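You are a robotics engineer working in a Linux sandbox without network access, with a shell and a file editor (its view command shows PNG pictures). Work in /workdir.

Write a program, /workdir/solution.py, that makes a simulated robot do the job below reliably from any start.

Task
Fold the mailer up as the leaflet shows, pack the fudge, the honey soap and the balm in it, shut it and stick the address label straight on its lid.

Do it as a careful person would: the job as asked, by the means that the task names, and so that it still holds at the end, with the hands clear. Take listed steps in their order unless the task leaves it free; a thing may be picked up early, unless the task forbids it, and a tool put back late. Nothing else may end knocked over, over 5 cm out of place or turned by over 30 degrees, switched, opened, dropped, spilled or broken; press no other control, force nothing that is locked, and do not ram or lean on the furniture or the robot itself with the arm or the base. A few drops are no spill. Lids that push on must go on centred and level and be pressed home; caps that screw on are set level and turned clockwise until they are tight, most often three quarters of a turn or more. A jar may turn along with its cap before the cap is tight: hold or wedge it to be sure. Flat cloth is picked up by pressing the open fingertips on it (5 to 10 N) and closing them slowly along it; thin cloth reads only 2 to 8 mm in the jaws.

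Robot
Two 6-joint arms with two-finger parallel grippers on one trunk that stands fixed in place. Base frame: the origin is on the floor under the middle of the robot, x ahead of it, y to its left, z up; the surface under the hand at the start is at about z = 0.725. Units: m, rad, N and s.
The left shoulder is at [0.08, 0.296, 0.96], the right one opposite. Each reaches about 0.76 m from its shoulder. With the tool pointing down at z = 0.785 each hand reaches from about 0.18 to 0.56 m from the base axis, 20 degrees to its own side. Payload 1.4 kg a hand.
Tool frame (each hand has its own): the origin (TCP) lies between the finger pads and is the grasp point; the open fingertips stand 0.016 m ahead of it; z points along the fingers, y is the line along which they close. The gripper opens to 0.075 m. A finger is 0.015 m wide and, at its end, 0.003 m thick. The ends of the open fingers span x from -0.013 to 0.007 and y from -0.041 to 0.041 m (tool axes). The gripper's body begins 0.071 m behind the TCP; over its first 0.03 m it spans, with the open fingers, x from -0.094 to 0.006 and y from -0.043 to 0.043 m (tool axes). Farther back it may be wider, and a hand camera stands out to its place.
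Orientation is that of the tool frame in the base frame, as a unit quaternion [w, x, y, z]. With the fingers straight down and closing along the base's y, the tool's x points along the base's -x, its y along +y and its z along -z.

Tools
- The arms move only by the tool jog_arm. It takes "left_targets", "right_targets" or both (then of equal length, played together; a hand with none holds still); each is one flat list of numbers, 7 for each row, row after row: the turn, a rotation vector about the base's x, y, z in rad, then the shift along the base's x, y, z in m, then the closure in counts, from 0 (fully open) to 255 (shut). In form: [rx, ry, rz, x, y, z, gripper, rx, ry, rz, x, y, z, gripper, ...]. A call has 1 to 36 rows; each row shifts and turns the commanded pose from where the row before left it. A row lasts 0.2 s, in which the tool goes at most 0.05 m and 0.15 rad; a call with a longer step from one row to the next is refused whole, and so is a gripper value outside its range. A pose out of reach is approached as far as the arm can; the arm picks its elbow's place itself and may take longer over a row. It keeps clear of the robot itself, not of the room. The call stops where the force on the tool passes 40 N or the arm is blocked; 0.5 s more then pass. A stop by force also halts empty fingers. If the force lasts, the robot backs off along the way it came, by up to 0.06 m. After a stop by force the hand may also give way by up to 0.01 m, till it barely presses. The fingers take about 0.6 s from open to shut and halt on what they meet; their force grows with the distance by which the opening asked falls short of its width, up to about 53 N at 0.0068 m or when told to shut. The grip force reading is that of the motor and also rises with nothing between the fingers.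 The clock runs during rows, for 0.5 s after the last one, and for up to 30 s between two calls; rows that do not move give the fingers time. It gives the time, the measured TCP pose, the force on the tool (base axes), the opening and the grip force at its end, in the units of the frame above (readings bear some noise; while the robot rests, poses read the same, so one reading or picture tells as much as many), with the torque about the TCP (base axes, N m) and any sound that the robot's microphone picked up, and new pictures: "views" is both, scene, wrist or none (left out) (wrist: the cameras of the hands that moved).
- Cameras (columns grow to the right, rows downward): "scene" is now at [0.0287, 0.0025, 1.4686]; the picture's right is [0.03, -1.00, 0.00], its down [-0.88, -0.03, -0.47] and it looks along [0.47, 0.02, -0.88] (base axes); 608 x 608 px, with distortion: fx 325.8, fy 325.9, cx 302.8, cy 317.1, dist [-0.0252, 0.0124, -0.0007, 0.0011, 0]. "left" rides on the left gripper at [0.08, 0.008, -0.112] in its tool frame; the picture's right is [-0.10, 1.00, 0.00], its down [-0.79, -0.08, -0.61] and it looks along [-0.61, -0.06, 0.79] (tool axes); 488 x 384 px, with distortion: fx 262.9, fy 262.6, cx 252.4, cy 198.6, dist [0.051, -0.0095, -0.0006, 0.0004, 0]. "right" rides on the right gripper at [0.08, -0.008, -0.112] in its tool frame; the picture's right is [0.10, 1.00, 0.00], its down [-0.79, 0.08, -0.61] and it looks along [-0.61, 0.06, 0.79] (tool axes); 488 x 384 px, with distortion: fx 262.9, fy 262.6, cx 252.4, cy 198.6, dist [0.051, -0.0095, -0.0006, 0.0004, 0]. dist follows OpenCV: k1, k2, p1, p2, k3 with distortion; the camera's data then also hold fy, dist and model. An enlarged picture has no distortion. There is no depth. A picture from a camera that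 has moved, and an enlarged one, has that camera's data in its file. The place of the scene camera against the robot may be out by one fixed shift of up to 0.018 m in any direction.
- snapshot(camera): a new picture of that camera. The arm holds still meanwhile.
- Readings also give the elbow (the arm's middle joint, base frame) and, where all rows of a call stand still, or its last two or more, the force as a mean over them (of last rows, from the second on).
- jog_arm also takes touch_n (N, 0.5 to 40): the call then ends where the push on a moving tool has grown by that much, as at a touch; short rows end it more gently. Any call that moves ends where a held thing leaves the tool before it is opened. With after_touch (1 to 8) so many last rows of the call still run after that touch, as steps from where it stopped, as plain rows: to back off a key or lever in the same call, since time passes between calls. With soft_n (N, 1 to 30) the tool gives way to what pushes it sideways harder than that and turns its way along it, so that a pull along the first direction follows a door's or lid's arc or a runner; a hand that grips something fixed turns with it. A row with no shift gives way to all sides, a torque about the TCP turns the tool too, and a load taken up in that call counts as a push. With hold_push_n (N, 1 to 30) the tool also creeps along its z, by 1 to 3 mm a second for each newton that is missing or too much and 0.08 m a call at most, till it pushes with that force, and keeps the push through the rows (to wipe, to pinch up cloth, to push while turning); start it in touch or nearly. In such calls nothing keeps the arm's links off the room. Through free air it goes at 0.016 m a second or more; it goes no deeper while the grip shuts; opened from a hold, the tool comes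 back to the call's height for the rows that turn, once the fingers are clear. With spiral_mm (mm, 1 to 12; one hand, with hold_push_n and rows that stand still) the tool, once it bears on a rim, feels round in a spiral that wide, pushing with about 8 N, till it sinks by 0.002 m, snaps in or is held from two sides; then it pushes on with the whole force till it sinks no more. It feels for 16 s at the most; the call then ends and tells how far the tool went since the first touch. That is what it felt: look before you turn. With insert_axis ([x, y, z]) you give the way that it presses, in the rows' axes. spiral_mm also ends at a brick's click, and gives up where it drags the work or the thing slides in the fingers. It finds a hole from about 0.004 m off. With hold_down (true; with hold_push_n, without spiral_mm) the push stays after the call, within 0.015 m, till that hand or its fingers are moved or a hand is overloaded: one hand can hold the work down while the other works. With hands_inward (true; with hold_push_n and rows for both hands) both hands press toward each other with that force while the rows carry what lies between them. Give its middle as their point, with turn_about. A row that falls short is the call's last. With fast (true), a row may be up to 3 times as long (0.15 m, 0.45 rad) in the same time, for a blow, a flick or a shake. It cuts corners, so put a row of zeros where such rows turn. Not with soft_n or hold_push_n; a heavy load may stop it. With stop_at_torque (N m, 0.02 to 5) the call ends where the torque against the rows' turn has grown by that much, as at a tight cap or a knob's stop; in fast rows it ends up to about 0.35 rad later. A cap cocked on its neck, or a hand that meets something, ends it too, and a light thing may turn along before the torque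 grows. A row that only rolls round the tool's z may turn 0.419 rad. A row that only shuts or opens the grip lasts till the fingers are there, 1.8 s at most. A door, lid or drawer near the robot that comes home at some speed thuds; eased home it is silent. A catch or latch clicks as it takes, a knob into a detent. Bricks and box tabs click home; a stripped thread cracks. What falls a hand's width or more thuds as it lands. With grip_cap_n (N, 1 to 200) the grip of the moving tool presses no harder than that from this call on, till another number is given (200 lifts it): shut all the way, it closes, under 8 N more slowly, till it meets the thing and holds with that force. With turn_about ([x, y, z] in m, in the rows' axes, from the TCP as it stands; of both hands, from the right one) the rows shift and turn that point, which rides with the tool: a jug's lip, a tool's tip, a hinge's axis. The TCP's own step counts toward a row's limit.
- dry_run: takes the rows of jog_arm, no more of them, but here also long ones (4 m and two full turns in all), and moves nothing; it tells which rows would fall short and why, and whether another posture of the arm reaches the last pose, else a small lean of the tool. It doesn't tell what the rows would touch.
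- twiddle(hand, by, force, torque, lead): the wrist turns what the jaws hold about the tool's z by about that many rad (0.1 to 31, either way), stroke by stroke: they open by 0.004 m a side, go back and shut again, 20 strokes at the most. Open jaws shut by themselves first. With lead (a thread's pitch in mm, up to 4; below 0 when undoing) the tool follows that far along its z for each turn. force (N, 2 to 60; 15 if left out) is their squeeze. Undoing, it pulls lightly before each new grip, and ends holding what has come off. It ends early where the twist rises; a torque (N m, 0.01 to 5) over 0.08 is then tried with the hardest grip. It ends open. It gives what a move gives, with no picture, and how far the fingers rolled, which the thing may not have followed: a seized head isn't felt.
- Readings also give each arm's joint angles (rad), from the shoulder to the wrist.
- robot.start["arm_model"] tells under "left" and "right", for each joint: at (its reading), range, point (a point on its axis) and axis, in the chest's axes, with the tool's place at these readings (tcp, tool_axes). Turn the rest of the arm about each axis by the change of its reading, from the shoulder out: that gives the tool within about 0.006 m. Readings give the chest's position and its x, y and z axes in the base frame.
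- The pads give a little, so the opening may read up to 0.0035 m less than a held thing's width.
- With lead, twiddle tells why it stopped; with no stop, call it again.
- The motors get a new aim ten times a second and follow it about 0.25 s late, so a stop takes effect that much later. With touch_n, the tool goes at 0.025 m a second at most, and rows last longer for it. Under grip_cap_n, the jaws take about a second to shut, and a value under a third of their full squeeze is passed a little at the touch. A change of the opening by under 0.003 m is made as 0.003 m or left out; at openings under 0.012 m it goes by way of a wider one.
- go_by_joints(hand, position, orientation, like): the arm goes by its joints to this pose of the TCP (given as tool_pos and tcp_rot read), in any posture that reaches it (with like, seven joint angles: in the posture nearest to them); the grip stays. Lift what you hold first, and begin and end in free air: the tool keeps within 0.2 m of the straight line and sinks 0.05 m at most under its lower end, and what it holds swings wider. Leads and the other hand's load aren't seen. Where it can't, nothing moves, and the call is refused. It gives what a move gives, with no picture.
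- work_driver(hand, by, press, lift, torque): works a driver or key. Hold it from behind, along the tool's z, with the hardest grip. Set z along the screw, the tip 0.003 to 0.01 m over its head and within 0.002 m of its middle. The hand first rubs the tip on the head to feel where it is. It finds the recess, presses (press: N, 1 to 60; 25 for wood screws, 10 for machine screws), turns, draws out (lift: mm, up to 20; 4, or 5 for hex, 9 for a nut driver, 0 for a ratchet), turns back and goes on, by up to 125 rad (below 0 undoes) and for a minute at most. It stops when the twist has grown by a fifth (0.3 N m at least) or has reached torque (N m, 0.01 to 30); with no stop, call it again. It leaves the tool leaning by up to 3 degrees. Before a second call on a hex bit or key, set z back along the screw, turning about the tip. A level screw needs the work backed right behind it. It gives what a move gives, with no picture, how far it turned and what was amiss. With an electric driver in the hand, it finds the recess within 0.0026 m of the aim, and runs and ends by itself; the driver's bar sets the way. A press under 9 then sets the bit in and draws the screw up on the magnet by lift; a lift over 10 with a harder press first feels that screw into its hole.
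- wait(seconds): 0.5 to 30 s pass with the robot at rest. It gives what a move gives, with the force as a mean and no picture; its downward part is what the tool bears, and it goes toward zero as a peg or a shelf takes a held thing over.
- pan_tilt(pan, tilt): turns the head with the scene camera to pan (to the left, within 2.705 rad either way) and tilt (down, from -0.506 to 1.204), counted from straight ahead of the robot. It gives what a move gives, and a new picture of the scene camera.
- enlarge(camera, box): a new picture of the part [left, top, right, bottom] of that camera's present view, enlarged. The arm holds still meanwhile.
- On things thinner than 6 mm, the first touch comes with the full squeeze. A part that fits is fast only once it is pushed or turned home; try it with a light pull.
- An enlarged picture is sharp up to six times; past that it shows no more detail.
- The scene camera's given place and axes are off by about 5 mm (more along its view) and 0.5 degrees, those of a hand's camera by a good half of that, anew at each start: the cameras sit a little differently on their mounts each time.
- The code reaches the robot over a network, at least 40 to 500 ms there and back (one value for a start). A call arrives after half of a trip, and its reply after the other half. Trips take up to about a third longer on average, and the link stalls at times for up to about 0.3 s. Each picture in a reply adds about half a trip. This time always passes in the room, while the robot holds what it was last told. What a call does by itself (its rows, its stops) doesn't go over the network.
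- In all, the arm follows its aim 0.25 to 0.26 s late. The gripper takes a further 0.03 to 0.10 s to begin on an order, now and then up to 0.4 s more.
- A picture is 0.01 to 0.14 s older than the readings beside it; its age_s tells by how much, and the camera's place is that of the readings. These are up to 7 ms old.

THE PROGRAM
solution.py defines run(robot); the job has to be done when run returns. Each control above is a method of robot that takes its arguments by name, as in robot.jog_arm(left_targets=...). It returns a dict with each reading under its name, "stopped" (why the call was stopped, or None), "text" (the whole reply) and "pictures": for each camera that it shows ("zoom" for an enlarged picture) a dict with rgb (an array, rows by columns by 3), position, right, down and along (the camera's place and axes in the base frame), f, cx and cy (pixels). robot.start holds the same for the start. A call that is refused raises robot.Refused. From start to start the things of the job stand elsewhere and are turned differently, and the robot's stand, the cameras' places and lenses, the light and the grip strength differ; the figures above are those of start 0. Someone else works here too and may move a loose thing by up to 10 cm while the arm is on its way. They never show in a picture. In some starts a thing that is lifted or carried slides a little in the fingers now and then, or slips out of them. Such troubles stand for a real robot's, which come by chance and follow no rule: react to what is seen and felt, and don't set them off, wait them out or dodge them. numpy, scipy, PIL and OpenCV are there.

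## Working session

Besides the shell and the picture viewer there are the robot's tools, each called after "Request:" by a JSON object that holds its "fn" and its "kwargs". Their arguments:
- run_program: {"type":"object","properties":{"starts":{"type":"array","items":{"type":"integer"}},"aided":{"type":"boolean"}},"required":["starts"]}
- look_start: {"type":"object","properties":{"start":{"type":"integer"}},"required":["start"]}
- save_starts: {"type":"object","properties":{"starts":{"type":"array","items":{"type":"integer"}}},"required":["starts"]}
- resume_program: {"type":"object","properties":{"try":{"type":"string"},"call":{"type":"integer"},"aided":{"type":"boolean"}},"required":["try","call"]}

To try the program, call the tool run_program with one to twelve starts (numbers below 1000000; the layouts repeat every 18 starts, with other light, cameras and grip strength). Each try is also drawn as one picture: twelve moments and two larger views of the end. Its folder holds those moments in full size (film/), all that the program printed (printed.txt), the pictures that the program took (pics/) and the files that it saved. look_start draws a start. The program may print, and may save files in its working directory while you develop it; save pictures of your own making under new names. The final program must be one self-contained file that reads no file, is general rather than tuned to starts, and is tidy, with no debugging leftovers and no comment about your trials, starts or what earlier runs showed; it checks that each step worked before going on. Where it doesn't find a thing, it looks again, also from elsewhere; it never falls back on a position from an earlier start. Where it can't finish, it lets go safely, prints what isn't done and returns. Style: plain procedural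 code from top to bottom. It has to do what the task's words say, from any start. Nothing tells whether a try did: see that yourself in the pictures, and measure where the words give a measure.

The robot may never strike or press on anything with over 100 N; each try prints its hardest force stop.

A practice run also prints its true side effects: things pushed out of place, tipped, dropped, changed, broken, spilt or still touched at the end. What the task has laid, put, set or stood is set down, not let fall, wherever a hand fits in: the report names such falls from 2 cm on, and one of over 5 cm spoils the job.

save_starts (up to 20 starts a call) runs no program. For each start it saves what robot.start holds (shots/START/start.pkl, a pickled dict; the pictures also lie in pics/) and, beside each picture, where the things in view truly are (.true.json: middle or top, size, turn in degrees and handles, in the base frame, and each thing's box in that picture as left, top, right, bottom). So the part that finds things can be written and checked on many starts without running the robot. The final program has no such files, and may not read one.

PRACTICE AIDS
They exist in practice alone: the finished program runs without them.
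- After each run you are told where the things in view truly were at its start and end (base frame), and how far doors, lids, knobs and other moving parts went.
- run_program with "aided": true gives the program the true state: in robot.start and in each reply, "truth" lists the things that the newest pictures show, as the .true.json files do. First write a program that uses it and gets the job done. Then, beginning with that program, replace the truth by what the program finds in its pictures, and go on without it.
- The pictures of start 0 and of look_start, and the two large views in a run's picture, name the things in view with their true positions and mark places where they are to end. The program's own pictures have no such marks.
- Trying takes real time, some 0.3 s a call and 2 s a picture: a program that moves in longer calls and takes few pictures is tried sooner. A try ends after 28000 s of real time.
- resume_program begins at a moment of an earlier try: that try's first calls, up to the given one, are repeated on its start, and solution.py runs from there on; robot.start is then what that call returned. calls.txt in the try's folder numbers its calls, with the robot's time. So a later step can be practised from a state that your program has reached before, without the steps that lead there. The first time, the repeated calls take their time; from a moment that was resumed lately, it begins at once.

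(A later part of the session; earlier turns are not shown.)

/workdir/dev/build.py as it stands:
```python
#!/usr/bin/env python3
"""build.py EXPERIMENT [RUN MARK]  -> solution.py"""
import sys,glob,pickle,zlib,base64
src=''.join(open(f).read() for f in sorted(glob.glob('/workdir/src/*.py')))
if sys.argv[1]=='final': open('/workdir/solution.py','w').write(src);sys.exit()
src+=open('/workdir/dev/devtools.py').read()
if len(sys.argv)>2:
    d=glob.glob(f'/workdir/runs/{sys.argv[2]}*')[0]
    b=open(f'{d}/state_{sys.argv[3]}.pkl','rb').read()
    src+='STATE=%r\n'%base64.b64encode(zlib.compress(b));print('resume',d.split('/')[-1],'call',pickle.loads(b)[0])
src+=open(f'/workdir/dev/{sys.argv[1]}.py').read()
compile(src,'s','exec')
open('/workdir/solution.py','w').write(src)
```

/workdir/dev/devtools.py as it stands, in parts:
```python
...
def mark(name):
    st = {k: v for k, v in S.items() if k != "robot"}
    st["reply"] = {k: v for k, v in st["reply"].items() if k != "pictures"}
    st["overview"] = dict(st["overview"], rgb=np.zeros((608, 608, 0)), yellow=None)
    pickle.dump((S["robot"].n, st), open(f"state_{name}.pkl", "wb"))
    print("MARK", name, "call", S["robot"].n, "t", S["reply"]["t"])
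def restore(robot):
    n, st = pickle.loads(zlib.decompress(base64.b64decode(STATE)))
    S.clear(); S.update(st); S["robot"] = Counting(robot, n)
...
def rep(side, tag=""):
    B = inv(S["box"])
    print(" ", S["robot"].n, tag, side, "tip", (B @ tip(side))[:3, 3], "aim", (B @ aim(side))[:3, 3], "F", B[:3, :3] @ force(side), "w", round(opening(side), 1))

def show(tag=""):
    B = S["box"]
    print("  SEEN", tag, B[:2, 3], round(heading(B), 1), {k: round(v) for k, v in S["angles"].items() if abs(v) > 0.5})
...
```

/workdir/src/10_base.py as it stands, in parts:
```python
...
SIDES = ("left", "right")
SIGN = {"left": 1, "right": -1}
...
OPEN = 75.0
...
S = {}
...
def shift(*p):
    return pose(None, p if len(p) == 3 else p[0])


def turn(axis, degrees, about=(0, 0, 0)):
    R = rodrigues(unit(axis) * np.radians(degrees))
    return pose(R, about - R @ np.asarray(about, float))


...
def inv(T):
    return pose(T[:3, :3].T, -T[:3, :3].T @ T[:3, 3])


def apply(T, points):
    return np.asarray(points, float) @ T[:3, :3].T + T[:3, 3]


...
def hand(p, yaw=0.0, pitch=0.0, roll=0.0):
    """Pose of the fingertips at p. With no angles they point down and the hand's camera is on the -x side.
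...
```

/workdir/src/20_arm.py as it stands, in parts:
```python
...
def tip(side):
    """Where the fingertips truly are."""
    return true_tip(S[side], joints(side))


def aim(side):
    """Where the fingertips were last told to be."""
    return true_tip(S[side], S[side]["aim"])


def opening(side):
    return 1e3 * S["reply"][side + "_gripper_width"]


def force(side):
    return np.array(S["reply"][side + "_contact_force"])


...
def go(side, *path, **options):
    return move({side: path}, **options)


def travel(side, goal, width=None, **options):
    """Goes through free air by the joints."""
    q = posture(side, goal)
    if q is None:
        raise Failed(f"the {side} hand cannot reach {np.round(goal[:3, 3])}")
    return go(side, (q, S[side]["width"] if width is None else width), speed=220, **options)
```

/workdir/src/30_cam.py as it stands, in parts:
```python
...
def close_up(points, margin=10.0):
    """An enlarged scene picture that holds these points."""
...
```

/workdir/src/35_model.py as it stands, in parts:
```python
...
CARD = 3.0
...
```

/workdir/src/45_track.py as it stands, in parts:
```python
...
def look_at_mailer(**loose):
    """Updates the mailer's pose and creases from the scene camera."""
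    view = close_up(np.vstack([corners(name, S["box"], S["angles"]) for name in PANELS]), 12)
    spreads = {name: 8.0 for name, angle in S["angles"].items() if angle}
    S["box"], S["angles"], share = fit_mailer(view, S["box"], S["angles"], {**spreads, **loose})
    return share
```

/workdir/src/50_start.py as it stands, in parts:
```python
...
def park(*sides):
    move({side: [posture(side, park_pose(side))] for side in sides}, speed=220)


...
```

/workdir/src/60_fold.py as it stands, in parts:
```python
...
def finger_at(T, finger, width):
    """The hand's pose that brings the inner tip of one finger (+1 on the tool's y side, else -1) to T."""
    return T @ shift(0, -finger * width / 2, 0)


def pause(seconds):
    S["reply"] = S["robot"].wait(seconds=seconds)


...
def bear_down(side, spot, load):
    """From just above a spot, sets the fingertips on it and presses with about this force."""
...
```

```bash
cd /workdir; cat > dev/x4.py <<'E'
def ang(side):
    close_up(apply(S["box"], [(-130, -200, 0), (-130, 200, 0), (200, 200, 150), (200, -200, 150)]))
    return [S["robot"].fresh.get(f"mailer {side} " + name, {}).get("now") for name in ("outer wall", "wall top", "inner wall")]
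def trial(side, heel, yaw, finger, span, squeeze, load, steps, bias):
    foot = S["box"] @ hand((*heel, CARD), yaw)
    axis = np.cross(finger * foot[:3, 1], Z)
    foot = turn(axis, -2.5, foot[:3, 3]) @ foot
    spot = finger_at(foot, -finger, OPEN)
    go(side, (shift(0, 0, 25) @ spot, OPEN), shift(0, 0, 5) @ spot, speed=150, settle=1, grip_cap_n=200)
    bear_down(side, spot, load)
    foot = shift(aim(side)[:3, 3] - spot[:3, 3] - bias * finger * foot[:3, 1]) @ foot
    def st(t):
        B = inv(S["box"]) @ tip(side); w = opening(side)
        print("   ", t, "A", apply(B, (0, -finger * w / 2, 0)), "B", apply(B, (0, finger * w / 2, 0)), f"w {w:.1f} gf", S["reply"][side + "_gripper_force"], "F", force(side), "ang", ang(side))
    go(side, (finger_at(foot, -finger, span), span - 25), grip_cap_n=squeeze, settle=5); st("closed")
    a0 = 0
    for a in steps:
        T = turn(axis, a, foot[:3, 3]) @ foot
        go(side, *[finger_at(turn(axis, b, foot[:3, 3]) @ foot, -finger, span) for b in np.linspace(a0, a, 4)[1:]], speed=100); st(a); a0 = a
        if opening(side) < span - 12: break
    pause(4); st("held")
    go(side, (finger_at(T, -finger, OPEN), OPEN), grip_cap_n=200, speed=40)
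    go(side, shift(0, 0, 15) @ aim(side), speed=60)
    go(side, shift(0, 0, 60) @ spot, speed=120); print("free", ang(side))
def run(robot):
    restore(robot)
    for s, cap, bias in (("left", 5, 0), ("right", 6, 8)):
        travel(s, S["box"] @ hand((0, SIGN[s] * 190, 100), 0), OPEN)
        trial(s, (0, SIGN[s] * 154), 0, SIGN[s], 71, cap, 22, (10, 20, 30, 45, 58), bias)
        park(s)
    mark("sides")
E
python3 dev/build.py x4 024 dragged
```

```text
resume 024_start0 call 65
```

Request:
{"fn": "resume_program", "kwargs": {"try": "024_start0", "call": 65, "aided": true}}

```text
start 0: the program ran to its end; ended at 165 s after 36 calls; force stops 0; side effects: none; picture: runs/026_start0/film.png
truly, at the start (base frame, m): mailer middle [0.406, -0.031, 0.726], turned -90.0 degrees; fudge middle [0.55, 0.192, 0.734], turned 158.0 degrees; mailer inside top [0.41, -0.031, 0.728], turned -90.0 degrees; honey soap middle [0.38, 0.367, 0.734], turned -55.0 degrees; balm middle [0.502, 0.295, 0.734], turned 175.0 degrees; address label middle [0.464, -0.336, 0.8], turned -123.0 degrees; mailer left inner wall middle [0.405, 0.164, 0.726], turned to 0.0 degrees (shut 90.0, open 0.0); mailer left wall top middle [0.405, 0.129, 0.726], turned to 0.0 degrees (shut 90.0, open 0.0); mailer left outer wall middle [0.406, 0.094, 0.726], turned to -0.0 degrees (shut 90.0, open 0.0); label feeder middle [0.498, -0.358, 0.762], turned -123.0 degrees; mailer left front ear middle [0.319, 0.084, 0.726], turned to -0.0 degrees (shut 90.0, open 0.0); mailer left back ear middle [0.492, 0.085, 0.726], turned to 0.0 degrees (shut 90.0, open 0.0); mailer left lid wing middle [0.58, 0.075, 0.726], turned to 0.0 degrees (shut 90.0, open 0.0); mailer front wall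 middle [0.318, -0.031, 0.726], turned to 0.0 degrees (shut 90.0, open 0.0); mailer right inner wall middle [0.406, -0.225, 0.726], turned to 0.0 degrees (shut 90.0, open 0.0); mailer back wall middle [0.494, -0.03, 0.726], turned to -0.0 degrees (shut 90.0, open 0.0)
truly, at the end (base frame, m): mailer middle [0.317, 0.007, 0.727], turned -83.0 degrees; fudge middle [0.55, 0.192, 0.734], turned 158.0 degrees; mailer inside top [0.321, 0.007, 0.728], turned -83.0 degrees; honey soap middle [0.38, 0.367, 0.734], turned -55.0 degrees; balm middle [0.502, 0.295, 0.734], turned 175.0 degrees; address label middle [0.464, -0.336, 0.8], turned -123.0 degrees; label feeder middle [0.498, -0.358, 0.762], turned -123.0 degrees; mailer left inner wall middle [0.293, 0.199, 0.727], turned to 1.7 degrees (shut 90.0, open 0.0); mailer right inner wall middle [0.342, -0.186, 0.727], turned to -0.4 degrees (shut 90.0, open 0.0); mailer left wall top middle [0.297, 0.165, 0.727], turned to -0.5 degrees (shut 90.0, open 0.0); mailer right wall top middle [0.337, -0.152, 0.727], turned to 0.7 degrees (shut 90.0, open 0.0); mailer left outer wall middle [0.301, 0.131, 0.727], turned to 0.0 degrees (shut 90.0, open 0.0); mailer right front ear middle [0.246, -0.118, 0.727], turned to 0.0 degrees (shut 90.0, open 0.0)
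truly, parts that move: mailer left inner wall turns from 90 (shut) to 0 (open) degrees: 0 at the start, 0 to 12.7 on the way, 1.7 at the end; mailer left wall top turns from 90 (shut) to 0 (open) degrees: 0 at the start, -0.8 to 8.9 on the way, -0.5 at the end; mailer left outer wall turns from 90 (shut) to 0 (open) degrees: -0 at the start, -0.1 to 0.1 on the way, 0 at the end; mailer left front ear turns from 90 (shut) to 0 (open) degrees: -0 at the start, -0 to 0.1 on the way, 0.1 at the end; mailer left back ear turns from 90 (shut) to 0 (open) degrees: 0 at the start, 0 to 0.2 on the way, 0.2 at the end; mailer left lid wing turns from 90 (shut) to 0 (open) degrees: 0 at the start, 0 to 0 on the way, 0 at the end; mailer front wall turns from 90 (shut) to 0 (open) degrees: 0 at the start, 0 to 0.2 on the way, 0.2 at the end; mailer right inner wall turns from 90 (shut) to 0 (open) degrees: 0 at the start, -0.4 to 0 on the way, -0.4 at the end
  70 bear -0.9 left tip [  0.3 192.4   1.7] aim [  0.5 190.5  -1.4] F [-0.3  0.6 18.5] w 74.9
    closed A [ -1.4 156.5   2.6] B [ -1.2 227.    0.5] w 70.5 gf 5.7 F [ 1.9  2.5 17.5] ang [-0.1, 1.2, 0.1]
    10 A [ -1.1 156.7   2.9] B [ -0.9 226.1  12.8] w 70.1 gf 4.5 F [-0.5  3.9 10.9] ang [-0.1, 6.1, 5.8]
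    20 A [ -2.3 161.8   4.3] B [ -1.6 220.2  23.9] w 61.6 gf 4.8 F [-0.9  1.7  7.8] ang [-0.1, 8.9, 12.7]
    30 A [ -0.5 166.5   6.3] B [ -0.3 206.1  27.3] w 44.8 gf 0.0 F [ 2.5 -1.8 -2.2] ang [0.1, -0.8, 1.6]
    held A [ -0.9 166.2   5.9] B [ -0.6 205.8  26.8] w 44.8 gf 0.1 F [ 1.4 -1.3 -1.4] ang [0.1, -0.8, 1.6]
free [0.0, -0.5, 1.7]
  89 bear 2.3 right tip [  -0.7 -191.5    2.2] aim [   1.1 -191.1   -3.4] F [-0.9 -0.3 16.8] w 74.9
  90 bear 2.3 right tip [  -0.9 -191.9    1.7] aim [   1.1 -191.1   -5.3] F [ 1.1  2.7 22.4] w 74.7
    closed A [  -1.5 -159.     1.2] B [  -1.3 -220.6    1.1] w 61.6 gf 3.8 F [ 0.8 -3.3 17. ] ang [-0.0, 0.3, -0.3]
    10 A [  -0.8 -160.5    2.4] B [  -0.3 -206.9    9.1] w 46.9 gf 0.0 F [-0.2  0.   3.9] ang [-0.0, 0.7, -0.4]
    held A [  -0.6 -160.8    2.4] B [  -0.  -206.5    9.2] w 46.2 gf 0.1 F [-1.6 -2.8  6.8] ang [-0.0, 0.7, -0.4]
free [-0.0, 0.7, -0.4]
MARK sides call 101 t 165.4
```

```bash
cd /workdir; cat > dev/x4.py <<'E'
def ang(side):
    close_up(apply(S["box"], [(-130, -200, 0), (-130, 200, 0), (200, 200, 150), (200, -200, 150)]))
    return [S["robot"].fresh.get(f"mailer {side} " + name, {}).get("now") for name in ("outer wall", "wall top", "inner wall")]
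def trial(side, heel, yaw, finger, span, squeeze, load, steps, auto):
    foot = S["box"] @ hand((*heel, CARD), yaw)
    axis = np.cross(finger * foot[:3, 1], Z)
    foot = turn(axis, -3, foot[:3, 3]) @ foot
    spot = finger_at(foot, -finger, OPEN)
    go(side, (shift(0, 0, 25) @ spot, OPEN), shift(0, 0, 5) @ spot, speed=150, settle=1, grip_cap_n=200)
    bear_down(side, spot, 14)
    foot = shift(aim(side)[:3, 3] - spot[:3, 3]) @ foot
    def st(t):
        B = inv(S["box"]) @ tip(side); w = opening(side)
        print("   ", t, "A", apply(B, (0, -finger * w / 2, 0)), "B", apply(B, (0, finger * w / 2, 0)), f"w {w:.1f} gf", S["reply"][side + "_gripper_force"], "F", force(side), "M", S["reply"][side + "_torque"], "ang", ang(side))
    go(side, (finger_at(foot, -finger, span), span - 25), grip_cap_n=squeeze, settle=5); st("closed")
    a0 = 0
    for a in steps:
        if not auto: foot = shift(0, 0, -np.clip((load - force(side)[2]) / 4, -2, 3)) @ foot
        T = turn(axis, a, foot[:3, 3]) @ foot
        go(side, *[finger_at(turn(axis, b, foot[:3, 3]) @ foot, -finger, span) for b in np.linspace(a0, a, 3)[1:]], speed=100, **({"hold_push_n": auto, "hold_down": True} if auto else {})); st(a); a0 = a
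        if opening(side) < span - 12: break
    if auto: print(S["reply"]["text"][:300])
    pause(4); st("held")
    go(side, (finger_at(T, -finger, OPEN), OPEN), grip_cap_n=200, speed=40)
    go(side, shift(0, 0, 15) @ aim(side), speed=60)
    go(side, shift(0, 0, 60) @ spot, speed=120, settle=1); print("free", ang(side)); rep(side)
def run(robot):
    restore(robot)
    for s, cap, auto in (("left", 6, 0), ("right", 6, 16)):
        travel(s, S["box"] @ hand((0, SIGN[s] * 190, 100), 0), OPEN)
        trial(s, (0, SIGN[s] * 162), 0, SIGN[s], 63, cap, 24, (6, 13, 21, 30, 40, 50), auto)
        park(s)
    mark("sides")
E
python3 dev/build.py x4 024 dragged
```

```text
resume 024_start0 call 65
```

Request:
{"fn": "resume_program", "kwargs": {"try": "024_start0", "call": 65, "aided": true}}

```text
start 0: the program ran to its end; ended at 173 s after 46 calls; force stops 0; side effects: none; picture: runs/027_start0/film.png
truly, at the start (base frame, m): mailer middle [0.406, -0.031, 0.726], turned -90.0 degrees; fudge middle [0.55, 0.192, 0.734], turned 158.0 degrees; mailer inside top [0.41, -0.031, 0.728], turned -90.0 degrees; honey soap middle [0.38, 0.367, 0.734], turned -55.0 degrees; balm middle [0.502, 0.295, 0.734], turned 175.0 degrees; address label middle [0.464, -0.336, 0.8], turned -123.0 degrees; mailer left inner wall middle [0.405, 0.164, 0.726], turned to 0.0 degrees (shut 90.0, open 0.0); mailer left wall top middle [0.405, 0.129, 0.726], turned to 0.0 degrees (shut 90.0, open 0.0); mailer left outer wall middle [0.406, 0.094, 0.726], turned to -0.0 degrees (shut 90.0, open 0.0); label feeder middle [0.498, -0.358, 0.762], turned -123.0 degrees; mailer left front ear middle [0.319, 0.084, 0.726], turned to -0.0 degrees (shut 90.0, open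 0.0); mailer left back ear middle [0.492, 0.085, 0.726], turned to 0.0 degrees (shut 90.0, open 0.0); mailer left lid wing middle [0.58, 0.075, 0.726], turned to 0.0 degrees (shut 90.0, open 0.0); mailer front wall middle [0.318, -0.031, 0.726], turned to 0.0 degrees (shut 90.0, open 0.0); mailer right inner wall middle [0.406, -0.225, 0.726], turned to 0.0 degrees (shut 90.0, open 0.0); mailer back wall middle [0.494, -0.03, 0.726], turned to -0.0 degrees (shut 90.0, open 0.0)
truly, at the end (base frame, m): mailer middle [0.311, 0.008, 0.727], turned -85.0 degrees; fudge middle [0.55, 0.192, 0.734], turned 158.0 degrees; mailer inside top [0.315, 0.008, 0.728], turned -85.0 degrees; honey soap middle [0.38, 0.367, 0.734], turned -55.0 degrees; balm middle [0.502, 0.295, 0.734], turned 175.0 degrees; address label middle [0.464, -0.336, 0.8], turned -123.0 degrees; label feeder middle [0.498, -0.358, 0.762], turned -123.0 degrees; mailer left inner wall middle [0.296, 0.199, 0.739], turned to 24.1 degrees (shut 90.0, open 0.0); mailer right inner wall middle [0.327, -0.186, 0.727], turned to 0.5 degrees (shut 90.0, open 0.0); mailer left wall top middle [0.298, 0.167, 0.727], turned to -0.9 degrees (shut 90.0, open 0.0); mailer right wall top middle [0.324, -0.152, 0.727], turned to -0.5 degrees (shut 90.0, open 0.0); mailer left outer wall middle [0.301, 0.132, 0.727], turned to 0.1 degrees (shut 90.0, open 0.0); mailer right outer wall middle [0.322, -0.117, 0.727], turned to 0.0 degrees (shut 90.0, open 0.0); mailer left back ear middle [0.388, 0.129, 0.727], turned to 0.1 degrees (shut 90.0, open 0.0)
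truly, parts that move: mailer left inner wall turns from 90 (shut) to 0 (open) degrees: 0 at the start, 0 to 48.7 on the way, 24.1 at the end; mailer left wall top turns from 90 (shut) to 0 (open) degrees: 0 at the start, -1.4 to 2.6 on the way, -0.9 at the end; mailer left outer wall turns from 90 (shut) to 0 (open) degrees: -0 at the start, -0.1 to 0.1 on the way, 0.1 at the end; mailer left front ear turns from 90 (shut) to 0 (open) degrees: -0 at the start, -0 to 0.1 on the way, 0.1 at the end; mailer left back ear turns from 90 (shut) to 0 (open) degrees: 0 at the start, 0 to 0.1 on the way, 0.1 at the end; mailer left lid wing turns from 90 (shut) to 0 (open) degrees: 0 at the start, 0 to 0 on the way, 0 at the end; mailer front wall turns from 90 (shut) to 0 (open) degrees: 0 at the start, 0 to 0.2 on the way, 0.2 at the end; mailer right inner wall turns from 90 (shut) to 0 (open) degrees: 0 at the start, 0 to 6.7 on the way, 0.5 at the end
tip [  0.  200.8   2.4] aim [ -0.1 199.2   0.4] F [-0.3 -1.4 14.2] w 74.9
    closed A [ -1.  167.4   3.2] B [ -0.6 227.7   0.9] w 60.4 gf 4.9 F [-0.6  3.4 14.6] M [0.03, 0.01, -0.04] ang [-0.0, -0.3, 0.4]
    6 A [ -1.6 166.7   2.8] B [ -1.1 226.8   6.7] w 60.2 gf 3.9 F [ 2.7  4.6 17.4] M [-0.57, 0.02, 0.14] ang [-0.1, 0.1, 5.9]
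    13 A [ -1.4 168.7   3.2] B [ -0.8 225.7  14.1] w 58.1 gf 10.5 F [ 1.6  4.  15.7] M [-0.4, 0.0, 0.08] ang [-0.1, 0.8, 12.2]
    21 A [ -1.6 168.4   3.2] B [ -0.9 223.3  21.9] w 58.0 gf 9.8 F [ 1.5  1.8 17.3] M [-0.51, -0.09, 0.21] ang [-0.1, 1.0, 19.7]
    30 A [ -2.6 169.3   3.9] B [ -1.9 220.1  31.3] w 57.8 gf 9.1 F [ 2.3 -1.2 18.7] M [-0.5, -0.06, 0.16] ang [-0.1, 1.3, 29.0]
    40 A [ -3.1 170.1   4.8] B [ -1.9 215.   41.1] w 57.8 gf 7.8 F [ 3.7 -1.8 13.2] M [-0.37, -0.11, 0.18] ang [-0.1, 2.4, 38.3]
    50 A [ -3.1 172.2   5.7] B [ -1.1 209.2  49.2] w 57.2 gf 4.8 F [ 1.7 -0.5 11.4] M [-0.31, -0.09, 0.07] ang [-0.1, 2.6, 48.7]
    held A [ -3.1 171.7   5.6] B [ -1.2 208.8  49.1] w 57.2 gf 4.6 F [ 1.3 -1.9 11.5] M [-0.28, -0.12, 0.09] ang [-0.1, 2.6, 48.7]
free [0.1, -0.9, 24.1]
  91  left tip [ -0.3 199.6  60.8] aim [ -0.  199.4  61. ] F [ 1.9 -0.7 -0.7] w 75.0
  96 bear 0.4 right tip [   0.3 -199.2    0.7] aim [   0.3 -200.4   -1.7] F [-1.2  0.1  7. ] w 74.9
  97 bear 0.4 right tip [   0.5 -199.5    0.7] aim [   0.3 -200.4   -3.5] F [-1.5  0.9 10.6] w 74.9
  98 bear 0.4 right tip [   0.2 -200.2    0.2] aim [   0.3 -200.4   -4.5] F [-0.8  1.  15.2] w 74.9
    closed A [  -0.7 -169.9    1.3] B [  -0.5 -225.6   -0.9] w 55.7 gf 11.0 F [ 1.1 -4.1 10.8] M [0.4, -0.09, -0.04] ang [-0.0, -0.5, 1.0]
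    6 A [  -0.8 -171.1    1.3] B [  -0.5 -224.8    4.6] w 53.8 gf 20.0 F [ 1.9 -5.3 19.2] M [0.67, 0.09, -0.15] ang [-0.1, -0.6, 6.7]
    13 A [  -0.6 -173.9    1.6] B [  -0.3 -215.8    9.1] w 42.6 gf 0.0 F [ 1.2 -0.1 12.8] M [0.24, 0.04, -0.02] ang [-0.0, -0.2, 0.3]
t: 161.5
left_tool_pos: [0.2746, 0.4861, 0.9908]
left_tcp_rot: [0.02, -0.194, 0.981, 0.019]
left_contact_force: [0.5, 0.3, 0.0]
left_torque: [-0.03, -0.06, 0.01]
left_gripper_width: 0.075
left_gripper_force: 0.1
left_joint angles: [-0.663, 0.155, 0.0, 1.609, 1.323, 1.587, -0.272]
left_elbow: [0.1082
    held A [  -1.3 -175.     0.9] B [  -1.  -213.4    7.8] w 39.1 gf 0.0 F [ 0.1 -1.  17.2] M [0.37, 0.02, -0.05] ang [-0.1, -0.3, 0.4]
free [0.0, -0.5, 0.5]
  110  right tip [  -0.3 -200.9   55.3] aim [  -0.  -199.4   61. ] F [-0.1  0.8 -1.7] w 75.0
MARK sides call 111 t 172.7
```

```bash
cd /workdir; cat > dev/x4.py <<'E'
def ang(name):
    close_up(apply(S["box"], [(-130, -200, 0), (-130, 200, 0), (200, 200, 150), (200, -200, 150)]))
    return S["robot"].fresh.get("mailer " + name, {}).get("now")
def trial(side, name, heel, yaw, finger, span, squeeze=6, load=22, steps=(6, 13, 21, 30, 40, 50), bite=1.5):
    foot = S["box"] @ hand((*heel, CARD), yaw)
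    axis = np.cross(finger * foot[:3, 1], Z)
    foot = turn(axis, -3, foot[:3, 3]) @ foot
    wide = span + 5
    spot = finger_at(foot, -finger, wide)
    travel(side, shift(0, 0, 70) @ spot, wide, grip_cap_n=200)
    go(side, shift(0, 0, 5) @ spot, speed=150, settle=1)
    bear_down(side, spot, load)
    foot = shift(aim(side)[:3, 3] - spot[:3, 3]) @ foot
    log = []
    def st(t): log.append(f"{t}:w{opening(side):.1f} g{S['reply'][side + '_gripper_force']:.0f} F{force(side)[2]:.0f} a{ang(name)}")
    go(side, (finger_at(foot, -finger, span), span - 25), grip_cap_n=squeeze, settle=4); st("c")
    w = opening(side)
    S[side]["width"] = w - bite
    a0 = 0
    for a in steps:
        foot = shift(0, 0, -np.clip((load - force(side)[2]) / 4, -2, 3)) @ foot
        T = turn(axis, a, foot[:3, 3]) @ foot
        go(side, *[finger_at(turn(axis, b, foot[:3, 3]) @ foot, -finger, w) for b in np.linspace(a0, a, 3)[1:]], speed=100, grip_cap_n=200); st(a); a0 = a
    pause(4); st("h")
    go(side, (finger_at(T, -finger, OPEN), OPEN), speed=40)
    go(side, shift(0, 0, 15) @ aim(side), speed=60)
    go(side, shift(0, 0, 70) @ spot, speed=120); print(name, span, " | ".join(log), "free", ang(name))
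def run(robot):
    restore(robot)
    global rep
    rep = lambda *a: None
    for s in SIDES:
        trial(s, f"{s} inner wall", (0, SIGN[s] * 161), 0, SIGN[s], 63)
        trial(s, f"{s} back ear", (83, SIGN[s] * 87), 0, SIGN[s], 55.3, steps=(6, 13, 21, 30))
        if s == "right": trial(s, "front wall", (-54, -35), 90, 1, 64.7)
        park(s)
        look_at_mailer(**{f"{s} inner": 20, f"{s} back ear": 20, "front": 10}); show()
    mark("sides")
E
python3 dev/build.py x4 024 dragged
```

```text
resume 024_start0 call 65
```

Request:
{"fn": "resume_program", "kwargs": {"try": "024_start0", "call": 65, "aided": true}}

```text
start 0: the program crashed; ended at 245 s after 120 calls; force stops 0; side effects: none; picture: runs/028_start0/film.png
truly, at the start (base frame, m): mailer middle [0.406, -0.031, 0.726], turned -90.0 degrees; fudge middle [0.55, 0.192, 0.734], turned 158.0 degrees; mailer inside top [0.41, -0.031, 0.728], turned -90.0 degrees; honey soap middle [0.38, 0.367, 0.734], turned -55.0 degrees; balm middle [0.502, 0.295, 0.734], turned 175.0 degrees; address label middle [0.464, -0.336, 0.8], turned -123.0 degrees; mailer left inner wall middle [0.405, 0.164, 0.726], turned to 0.0 degrees (shut 90.0, open 0.0); mailer left wall top middle [0.405, 0.129, 0.726], turned to 0.0 degrees (shut 90.0, open 0.0); mailer left outer wall middle [0.406, 0.094, 0.726], turned to -0.0 degrees (shut 90.0, open 0.0); label feeder middle [0.498, -0.358, 0.762], turned -123.0 degrees; mailer left front ear middle [0.319, 0.084, 0.726], turned to -0.0 degrees (shut 90.0, open 0.0); mailer left back ear middle [0.492, 0.085, 0.726], turned to 0.0 degrees (shut 90.0, open 0.0); mailer left lid wing middle [0.58, 0.075, 0.726], turned to 0.0 degrees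 (shut 90.0, open 0.0); mailer front wall middle [0.318, -0.031, 0.726], turned to 0.0 degrees (shut 90.0, open 0.0); mailer right inner wall middle [0.406, -0.225, 0.726], turned to 0.0 degrees (shut 90.0, open 0.0); mailer back wall middle [0.494, -0.03, 0.726], turned to -0.0 degrees (shut 90.0, open 0.0)
truly, at the end (base frame, m): mailer middle [0.306, 0.009, 0.727], turned -83.0 degrees; fudge middle [0.55, 0.192, 0.734], turned 158.0 degrees; mailer inside top [0.31, 0.01, 0.728], turned -83.0 degrees; honey soap middle [0.38, 0.367, 0.734], turned -55.0 degrees; balm middle [0.502, 0.295, 0.734], turned 175.0 degrees; address label middle [0.464, -0.336, 0.8], turned -123.0 degrees; mailer front wall middle [0.219, -0.001, 0.727], turned to 0.2 degrees (shut 90.0, open 0.0); mailer right front ear middle [0.234, -0.115, 0.727], turned to 0.0 degrees (shut 90.0, open 0.0); mailer right outer wall middle [0.321, -0.115, 0.727], turned to 0.0 degrees (shut 90.0, open 0.0); mailer right wall top middle [0.326, -0.149, 0.727], turned to 0.6 degrees (shut 90.0, open 0.0); mailer back wall middle [0.394, 0.02, 0.727], turned to -0.0 degrees (shut 90.0, open 0.0); mailer right back ear middle [0.406, -0.094, 0.727], turned to 0.0 degrees (shut 90.0, open 0.0); mailer left front ear middle [0.207, 0.113, 0.727], turned to 0.1 degrees (shut 90.0, open 0.0); mailer right inner wall middle [0.33, -0.183, 0.727], turned to -0.5 degrees (shut 90.0, open 0.0); mailer left outer wall middle [0.291, 0.133, 0.727], turned to -0.0 degrees (shut 90.0, open 0.0); mailer left wall top middle [0.287, 0.168, 0.727], turned to -0.1 degrees (shut 90.0, open 0.0)
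truly, parts that move: mailer left inner wall turns from 90 (shut) to 0 (open) degrees: 0 at the start, 0 to 35 on the way, 13.1 at the end; mailer left wall top turns from 90 (shut) to 0 (open) degrees: 0 at the start, -0.3 to 6.6 on the way, -0.1 at the end; mailer left outer wall turns from 90 (shut) to 0 (open) degrees: -0 at the start, -0.2 to -0 on the way, -0 at the end; mailer left front ear turns from 90 (shut) to 0 (open) degrees: -0 at the start, -0 to 0.1 on the way, 0.1 at the end; mailer left back ear turns from 90 (shut) to 0 (open) degrees: 0 at the start, -0.4 to 0.1 on the way, 0 at the end; mailer left lid wing turns from 90 (shut) to 0 (open) degrees: 0 at the start, 0 to 0.2 on the way, 0.2 at the end; mailer front wall turns from 90 (shut) to 0 (open) degrees: 0 at the start, 0 to 0.2 on the way, 0.2 at the end; mailer right inner wall turns from 90 (shut) to 0 (open) degrees: 0 at the start, -0.5 to 12.9 on the way, -0.5 at the end
2 g0 F13 a35.0 | 50:w59.9 g0 F11 a13.1 | h:w59.9 g0 F10 a13.1 free 13.1
left back ear 55.3 c:w43.3 g5 F22 a-0.2 | 6:w41.8 g0 F16 a0.0 | 13:w41.8 g0 F15 a0.0 | 21:w41.8 g0 F12 a0.0 | 30:w41.8 g0 F13 a0.0 | h:w41.8 g0 F13 a0.0 free 0.0
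  SEEN  [334.6   1.5] 5.6 {'left inner': 13, 'left back ear': 2, 'front': -1}
right inner wall 63 c:w64.8 g5 F19 a0.1 | 6:w64.0 g1 F18 a4.1 | 13:w63.8 g0 F20 a8.4 | 21:w63.8 g0 F19 a12.9 | 30:w63.5 g0 F20 a-0.5 | 40:w63.5 g0 F17 a-0.5 | 50:w63.5 g0 F11 a-0.5 | h:w63.5 g0 F11 a-0.5 free -0.5
right back ear 55.3 c:w39.7 g3 F18 a-0.1 | 6:w37.8 g0 F16 a-0.0 | 13:w37.6 g0 F14 a-0.0 | 21:w37.6 g0 F14 a-0.0 | 30:w37.6 g0 F13 a-0.0 | h:w37.6 g0 F13 a-0.0 free 0.0
   [SHORT] 166 right row 12 (row 12: the arm would meet the robot's body; short by 0.004 m and 0.035 rad)
   [SHORT] 167 right row 1 (row 1: the arm would meet the robot's body; short by 0.018 m and 0.017 rad)
   [SHORT] 168 right row 1 (row 1: the arm would meet the robot's body; short by 0.008 m and 0.0 rad)
   [SHORT] 169 right row 1 (row 1: the arm would meet the robot's body; short by 0.009 m and 0.0 rad)
   [SHORT] 170 right row 1 (row 1: the arm would meet the robot's body; short by 0.004 m and 0.0 rad)
   [SHORT] 173 right row 1 (row 1: the arm would meet the robot's body; short by 0.003 m and 0.0 rad)
Traceback (most recent call last):
  File "solution.py", line 839, in run
    if s == "right": trial(s, "front wall", (-54, -35), 90, 1, 64.7)
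                     ~~~~~^^^^^^^^^^^^^^^^^^^^^^^^^^^^^^^^^^^^^^^^^^
  File "solution.py", line 827, in trial
    go(side, *[finger_at(turn(axis, b, foot[:3, 3]) @ foot, -finger, w) for b in np.linspace(a0, a, 3)[1:]], speed=100, grip_cap_n=200); st(a); a0 = a
    ~~^^^^^^^^^^^^^^^^^^^^^^^^^^^^^^^^^^^^^^^^^^^^^^^^^^^^^^^^^^^^^^^^^^^^^^^^^^^^^^^^^^^^^^^^^^^^^^^^^^^^^^^^^^^^^^^^^^^^^^^^^^^^^^^^^
  File "solution.py", line 292, in go
    return move({side: path}, **options)
  File "solution.py", line 241, in move
    plans = {side: waypoints(side, path, speed) for side, path in paths.items()}
                   ~~~~~~~~~^^^^^^^^^^^^^^^^^^^
  File "solution.py", line 233, in waypoints
    raise Failed(f"the {side} hand cannot reach {np.round(goal[:3, 3])}")
<run_path>.Failed: the right hand cannot reach [272. -39. 793.]
```

```bash
cd /workdir; for r in 008 009; do echo == $r; cut -c1-200 runs/${r}_start0/printed.txt | head -40; done; ls runs/009_start0
```

```text
== 008
  25  left tip [ 8.  55.8  6. ] aim [10. 55.  2.] F [-2.6  3.2 10.9] w 74.9
  27  right tip [-100.9  -47.1    6.7] aim [-98.7 -45.    5.5] F [-0.5 -1.1  1.6] w 50.0
MARK ready call 27 t 74.5
  28  right tip [-100.1  -46.4    7.4] aim [-98.7 -45.    5.5] F [-1.8 -1.7  0.8] w 43.9
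  29  right tip [-100.   -47.9    7. ] aim [-98.7 -45.    5.5] F [-1.4 -0.1  1.1] w 38.0
  30  right tip [-102.5  -48.     5.8] aim [-98.7 -45.    5.5] F [-1.4 -1.  -0.3] w 34.0
T 31  box[406, -31, 726],-90,0
  32  right tip [-101.6  -48.9    7.2] aim [-98.8 -45.    8.5] F [-0.5 -0.5 -2.1] w 34.0
T 33 (0, 3) box[406, -31, 726],-90,0
  34  right tip [-100.3  -46.    10.3] aim [-98.8 -45.   11.5] F [ 0.3 -0.1 -3.1] w 34.0
T 35 (0, 6) box[406, -31, 726],-90,0
  36  right tip [-99.6 -46.1  14.7] aim [-97.7 -45.   15.5] F [ 0.6  0.4 -1.3] w 34.0
T 37 (1, 10) box[406, -31, 726],-90,0
  38  right tip [-99.  -46.2  19.5] aim [-96.7 -45.   20.6] F [ 0.4  0.8 -1.8] w 34.0
T 39 (2, 15) box[406, -31, 726],-90,0
  40  right tip [-95.3 -46.   27.2] aim [-93.7 -45.   27.5] F [-1.   0.3 -2. ] w 34.0
T 41 (5, 22) box[406, -31, 726],-90,0
MARK lifted call 42 t 84.4
== 009
  28  right tip [-100.1  -46.4    7.4] aim [-98.7 -45.    5.5] F [-1.8 -1.6  1.2] w 38.0
[0.03, 0.01, 0.0] 0.2 [-0.2 -0.6  0.3  0.4 -0.3  0.6]
  29  right tip [-101.6  -47.7    6.1] aim [-98.7 -45.    5.5] F [ 0.5 -0.2 -0.1] w 30.0
[0.01, 0.02, 0.01] 0.4 [-0.2 -0.6  0.7  0.1 -0.4  0.7]
  30  right tip [-103.3  -48.6    5.8] aim [-98.7 -45.    5.5] F [-1.6 -1.7  0.7] w 22.0
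[0.05, 0.05, 0.04] 0.2 [-0.2 -0.6  0.7  0.5 -0.7  0.7]
  31  right tip [-102.4  -48.1    6. ] aim [-98.7 -45.    5.5] F [-1.1 -1.7 -0.5] w 14.1
[-0.02, 0.09, -0.01] 0.1 [-0.2 -0.6  0.7  0.3 -0.5  0.8]
T 32  box[410, -33, 726],-89,0
  34  right tip [-101.1  -46.3    7.4] aim [-98.8 -45.    8.5] F [-0.4  0.7 -2.1] w 14.1
T 35 (0, 3) box[410, -33, 726],-89,0
  37  right tip [-100.9  -46.1   10.1] aim [-98.8 -45.   11.5] F [-0.7 -0.4 -1.6] w 14.1
T 38 (0, 6) box[410, -33, 726],-89,0
  40  right tip [-100.1  -46.    14.3] aim [-97.7 -45.   15.5] F [-0.4 -0.8 -2.7] w 14.1
T 41 (1, 10) box[410, -33, 726],-89,0
  43  right tip [-98.4 -45.3  20.2] aim [-96.7 -45.   20.6] F [ 0.   1.  -2.2] w 14.1
T 44 (2, 15) box[410, -33, 726],-89,0
  46  right tip [-96.  -45.5  27. ] aim [-93.7 -45.   27.5] F [ 0.   0.8 -2.6] w 14.1
T 47 (5, 22) box[410, -33, 726],-89,0
MARK lifted call 48 t 86.8
calls.txt
film
film.png
pics
printed.txt
solution.py
state_lifted.pkl
```

```bash
cd /workdir; ls; wc -l src/* dev/*.py
```

```text
dev
pics
runs
shots
solution.py
src
start0
  119 src/10_base.py
  181 src/20_arm.py
   70 src/30_cam.py
   40 src/35_model.py
  114 src/40_blank.py
   74 src/45_track.py
   55 src/50_start.py
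   91 src/60_fold.py
   13 dev/build.py
   20 dev/cal1.py
   44 dev/cal2.py
   33 dev/cal3.py
   59 dev/devtools.py
   20 dev/e1.py
   13 dev/e2.py
   31 dev/genposes.py
   18 dev/geo1.py
   41 dev/kin.py
   17 dev/layouts.py
   42 dev/lib0.py
   17 dev/m.py
   18 dev/o1.py
   61 dev/off.py
    1 dev/poses.py
   25 dev/rect.py
   70 dev/vis0.py
   19 dev/x0.py
   15 dev/x1.py
    9 dev/x2.py
   19 dev/x3.py
   38 dev/x4.py
 1387 total
```

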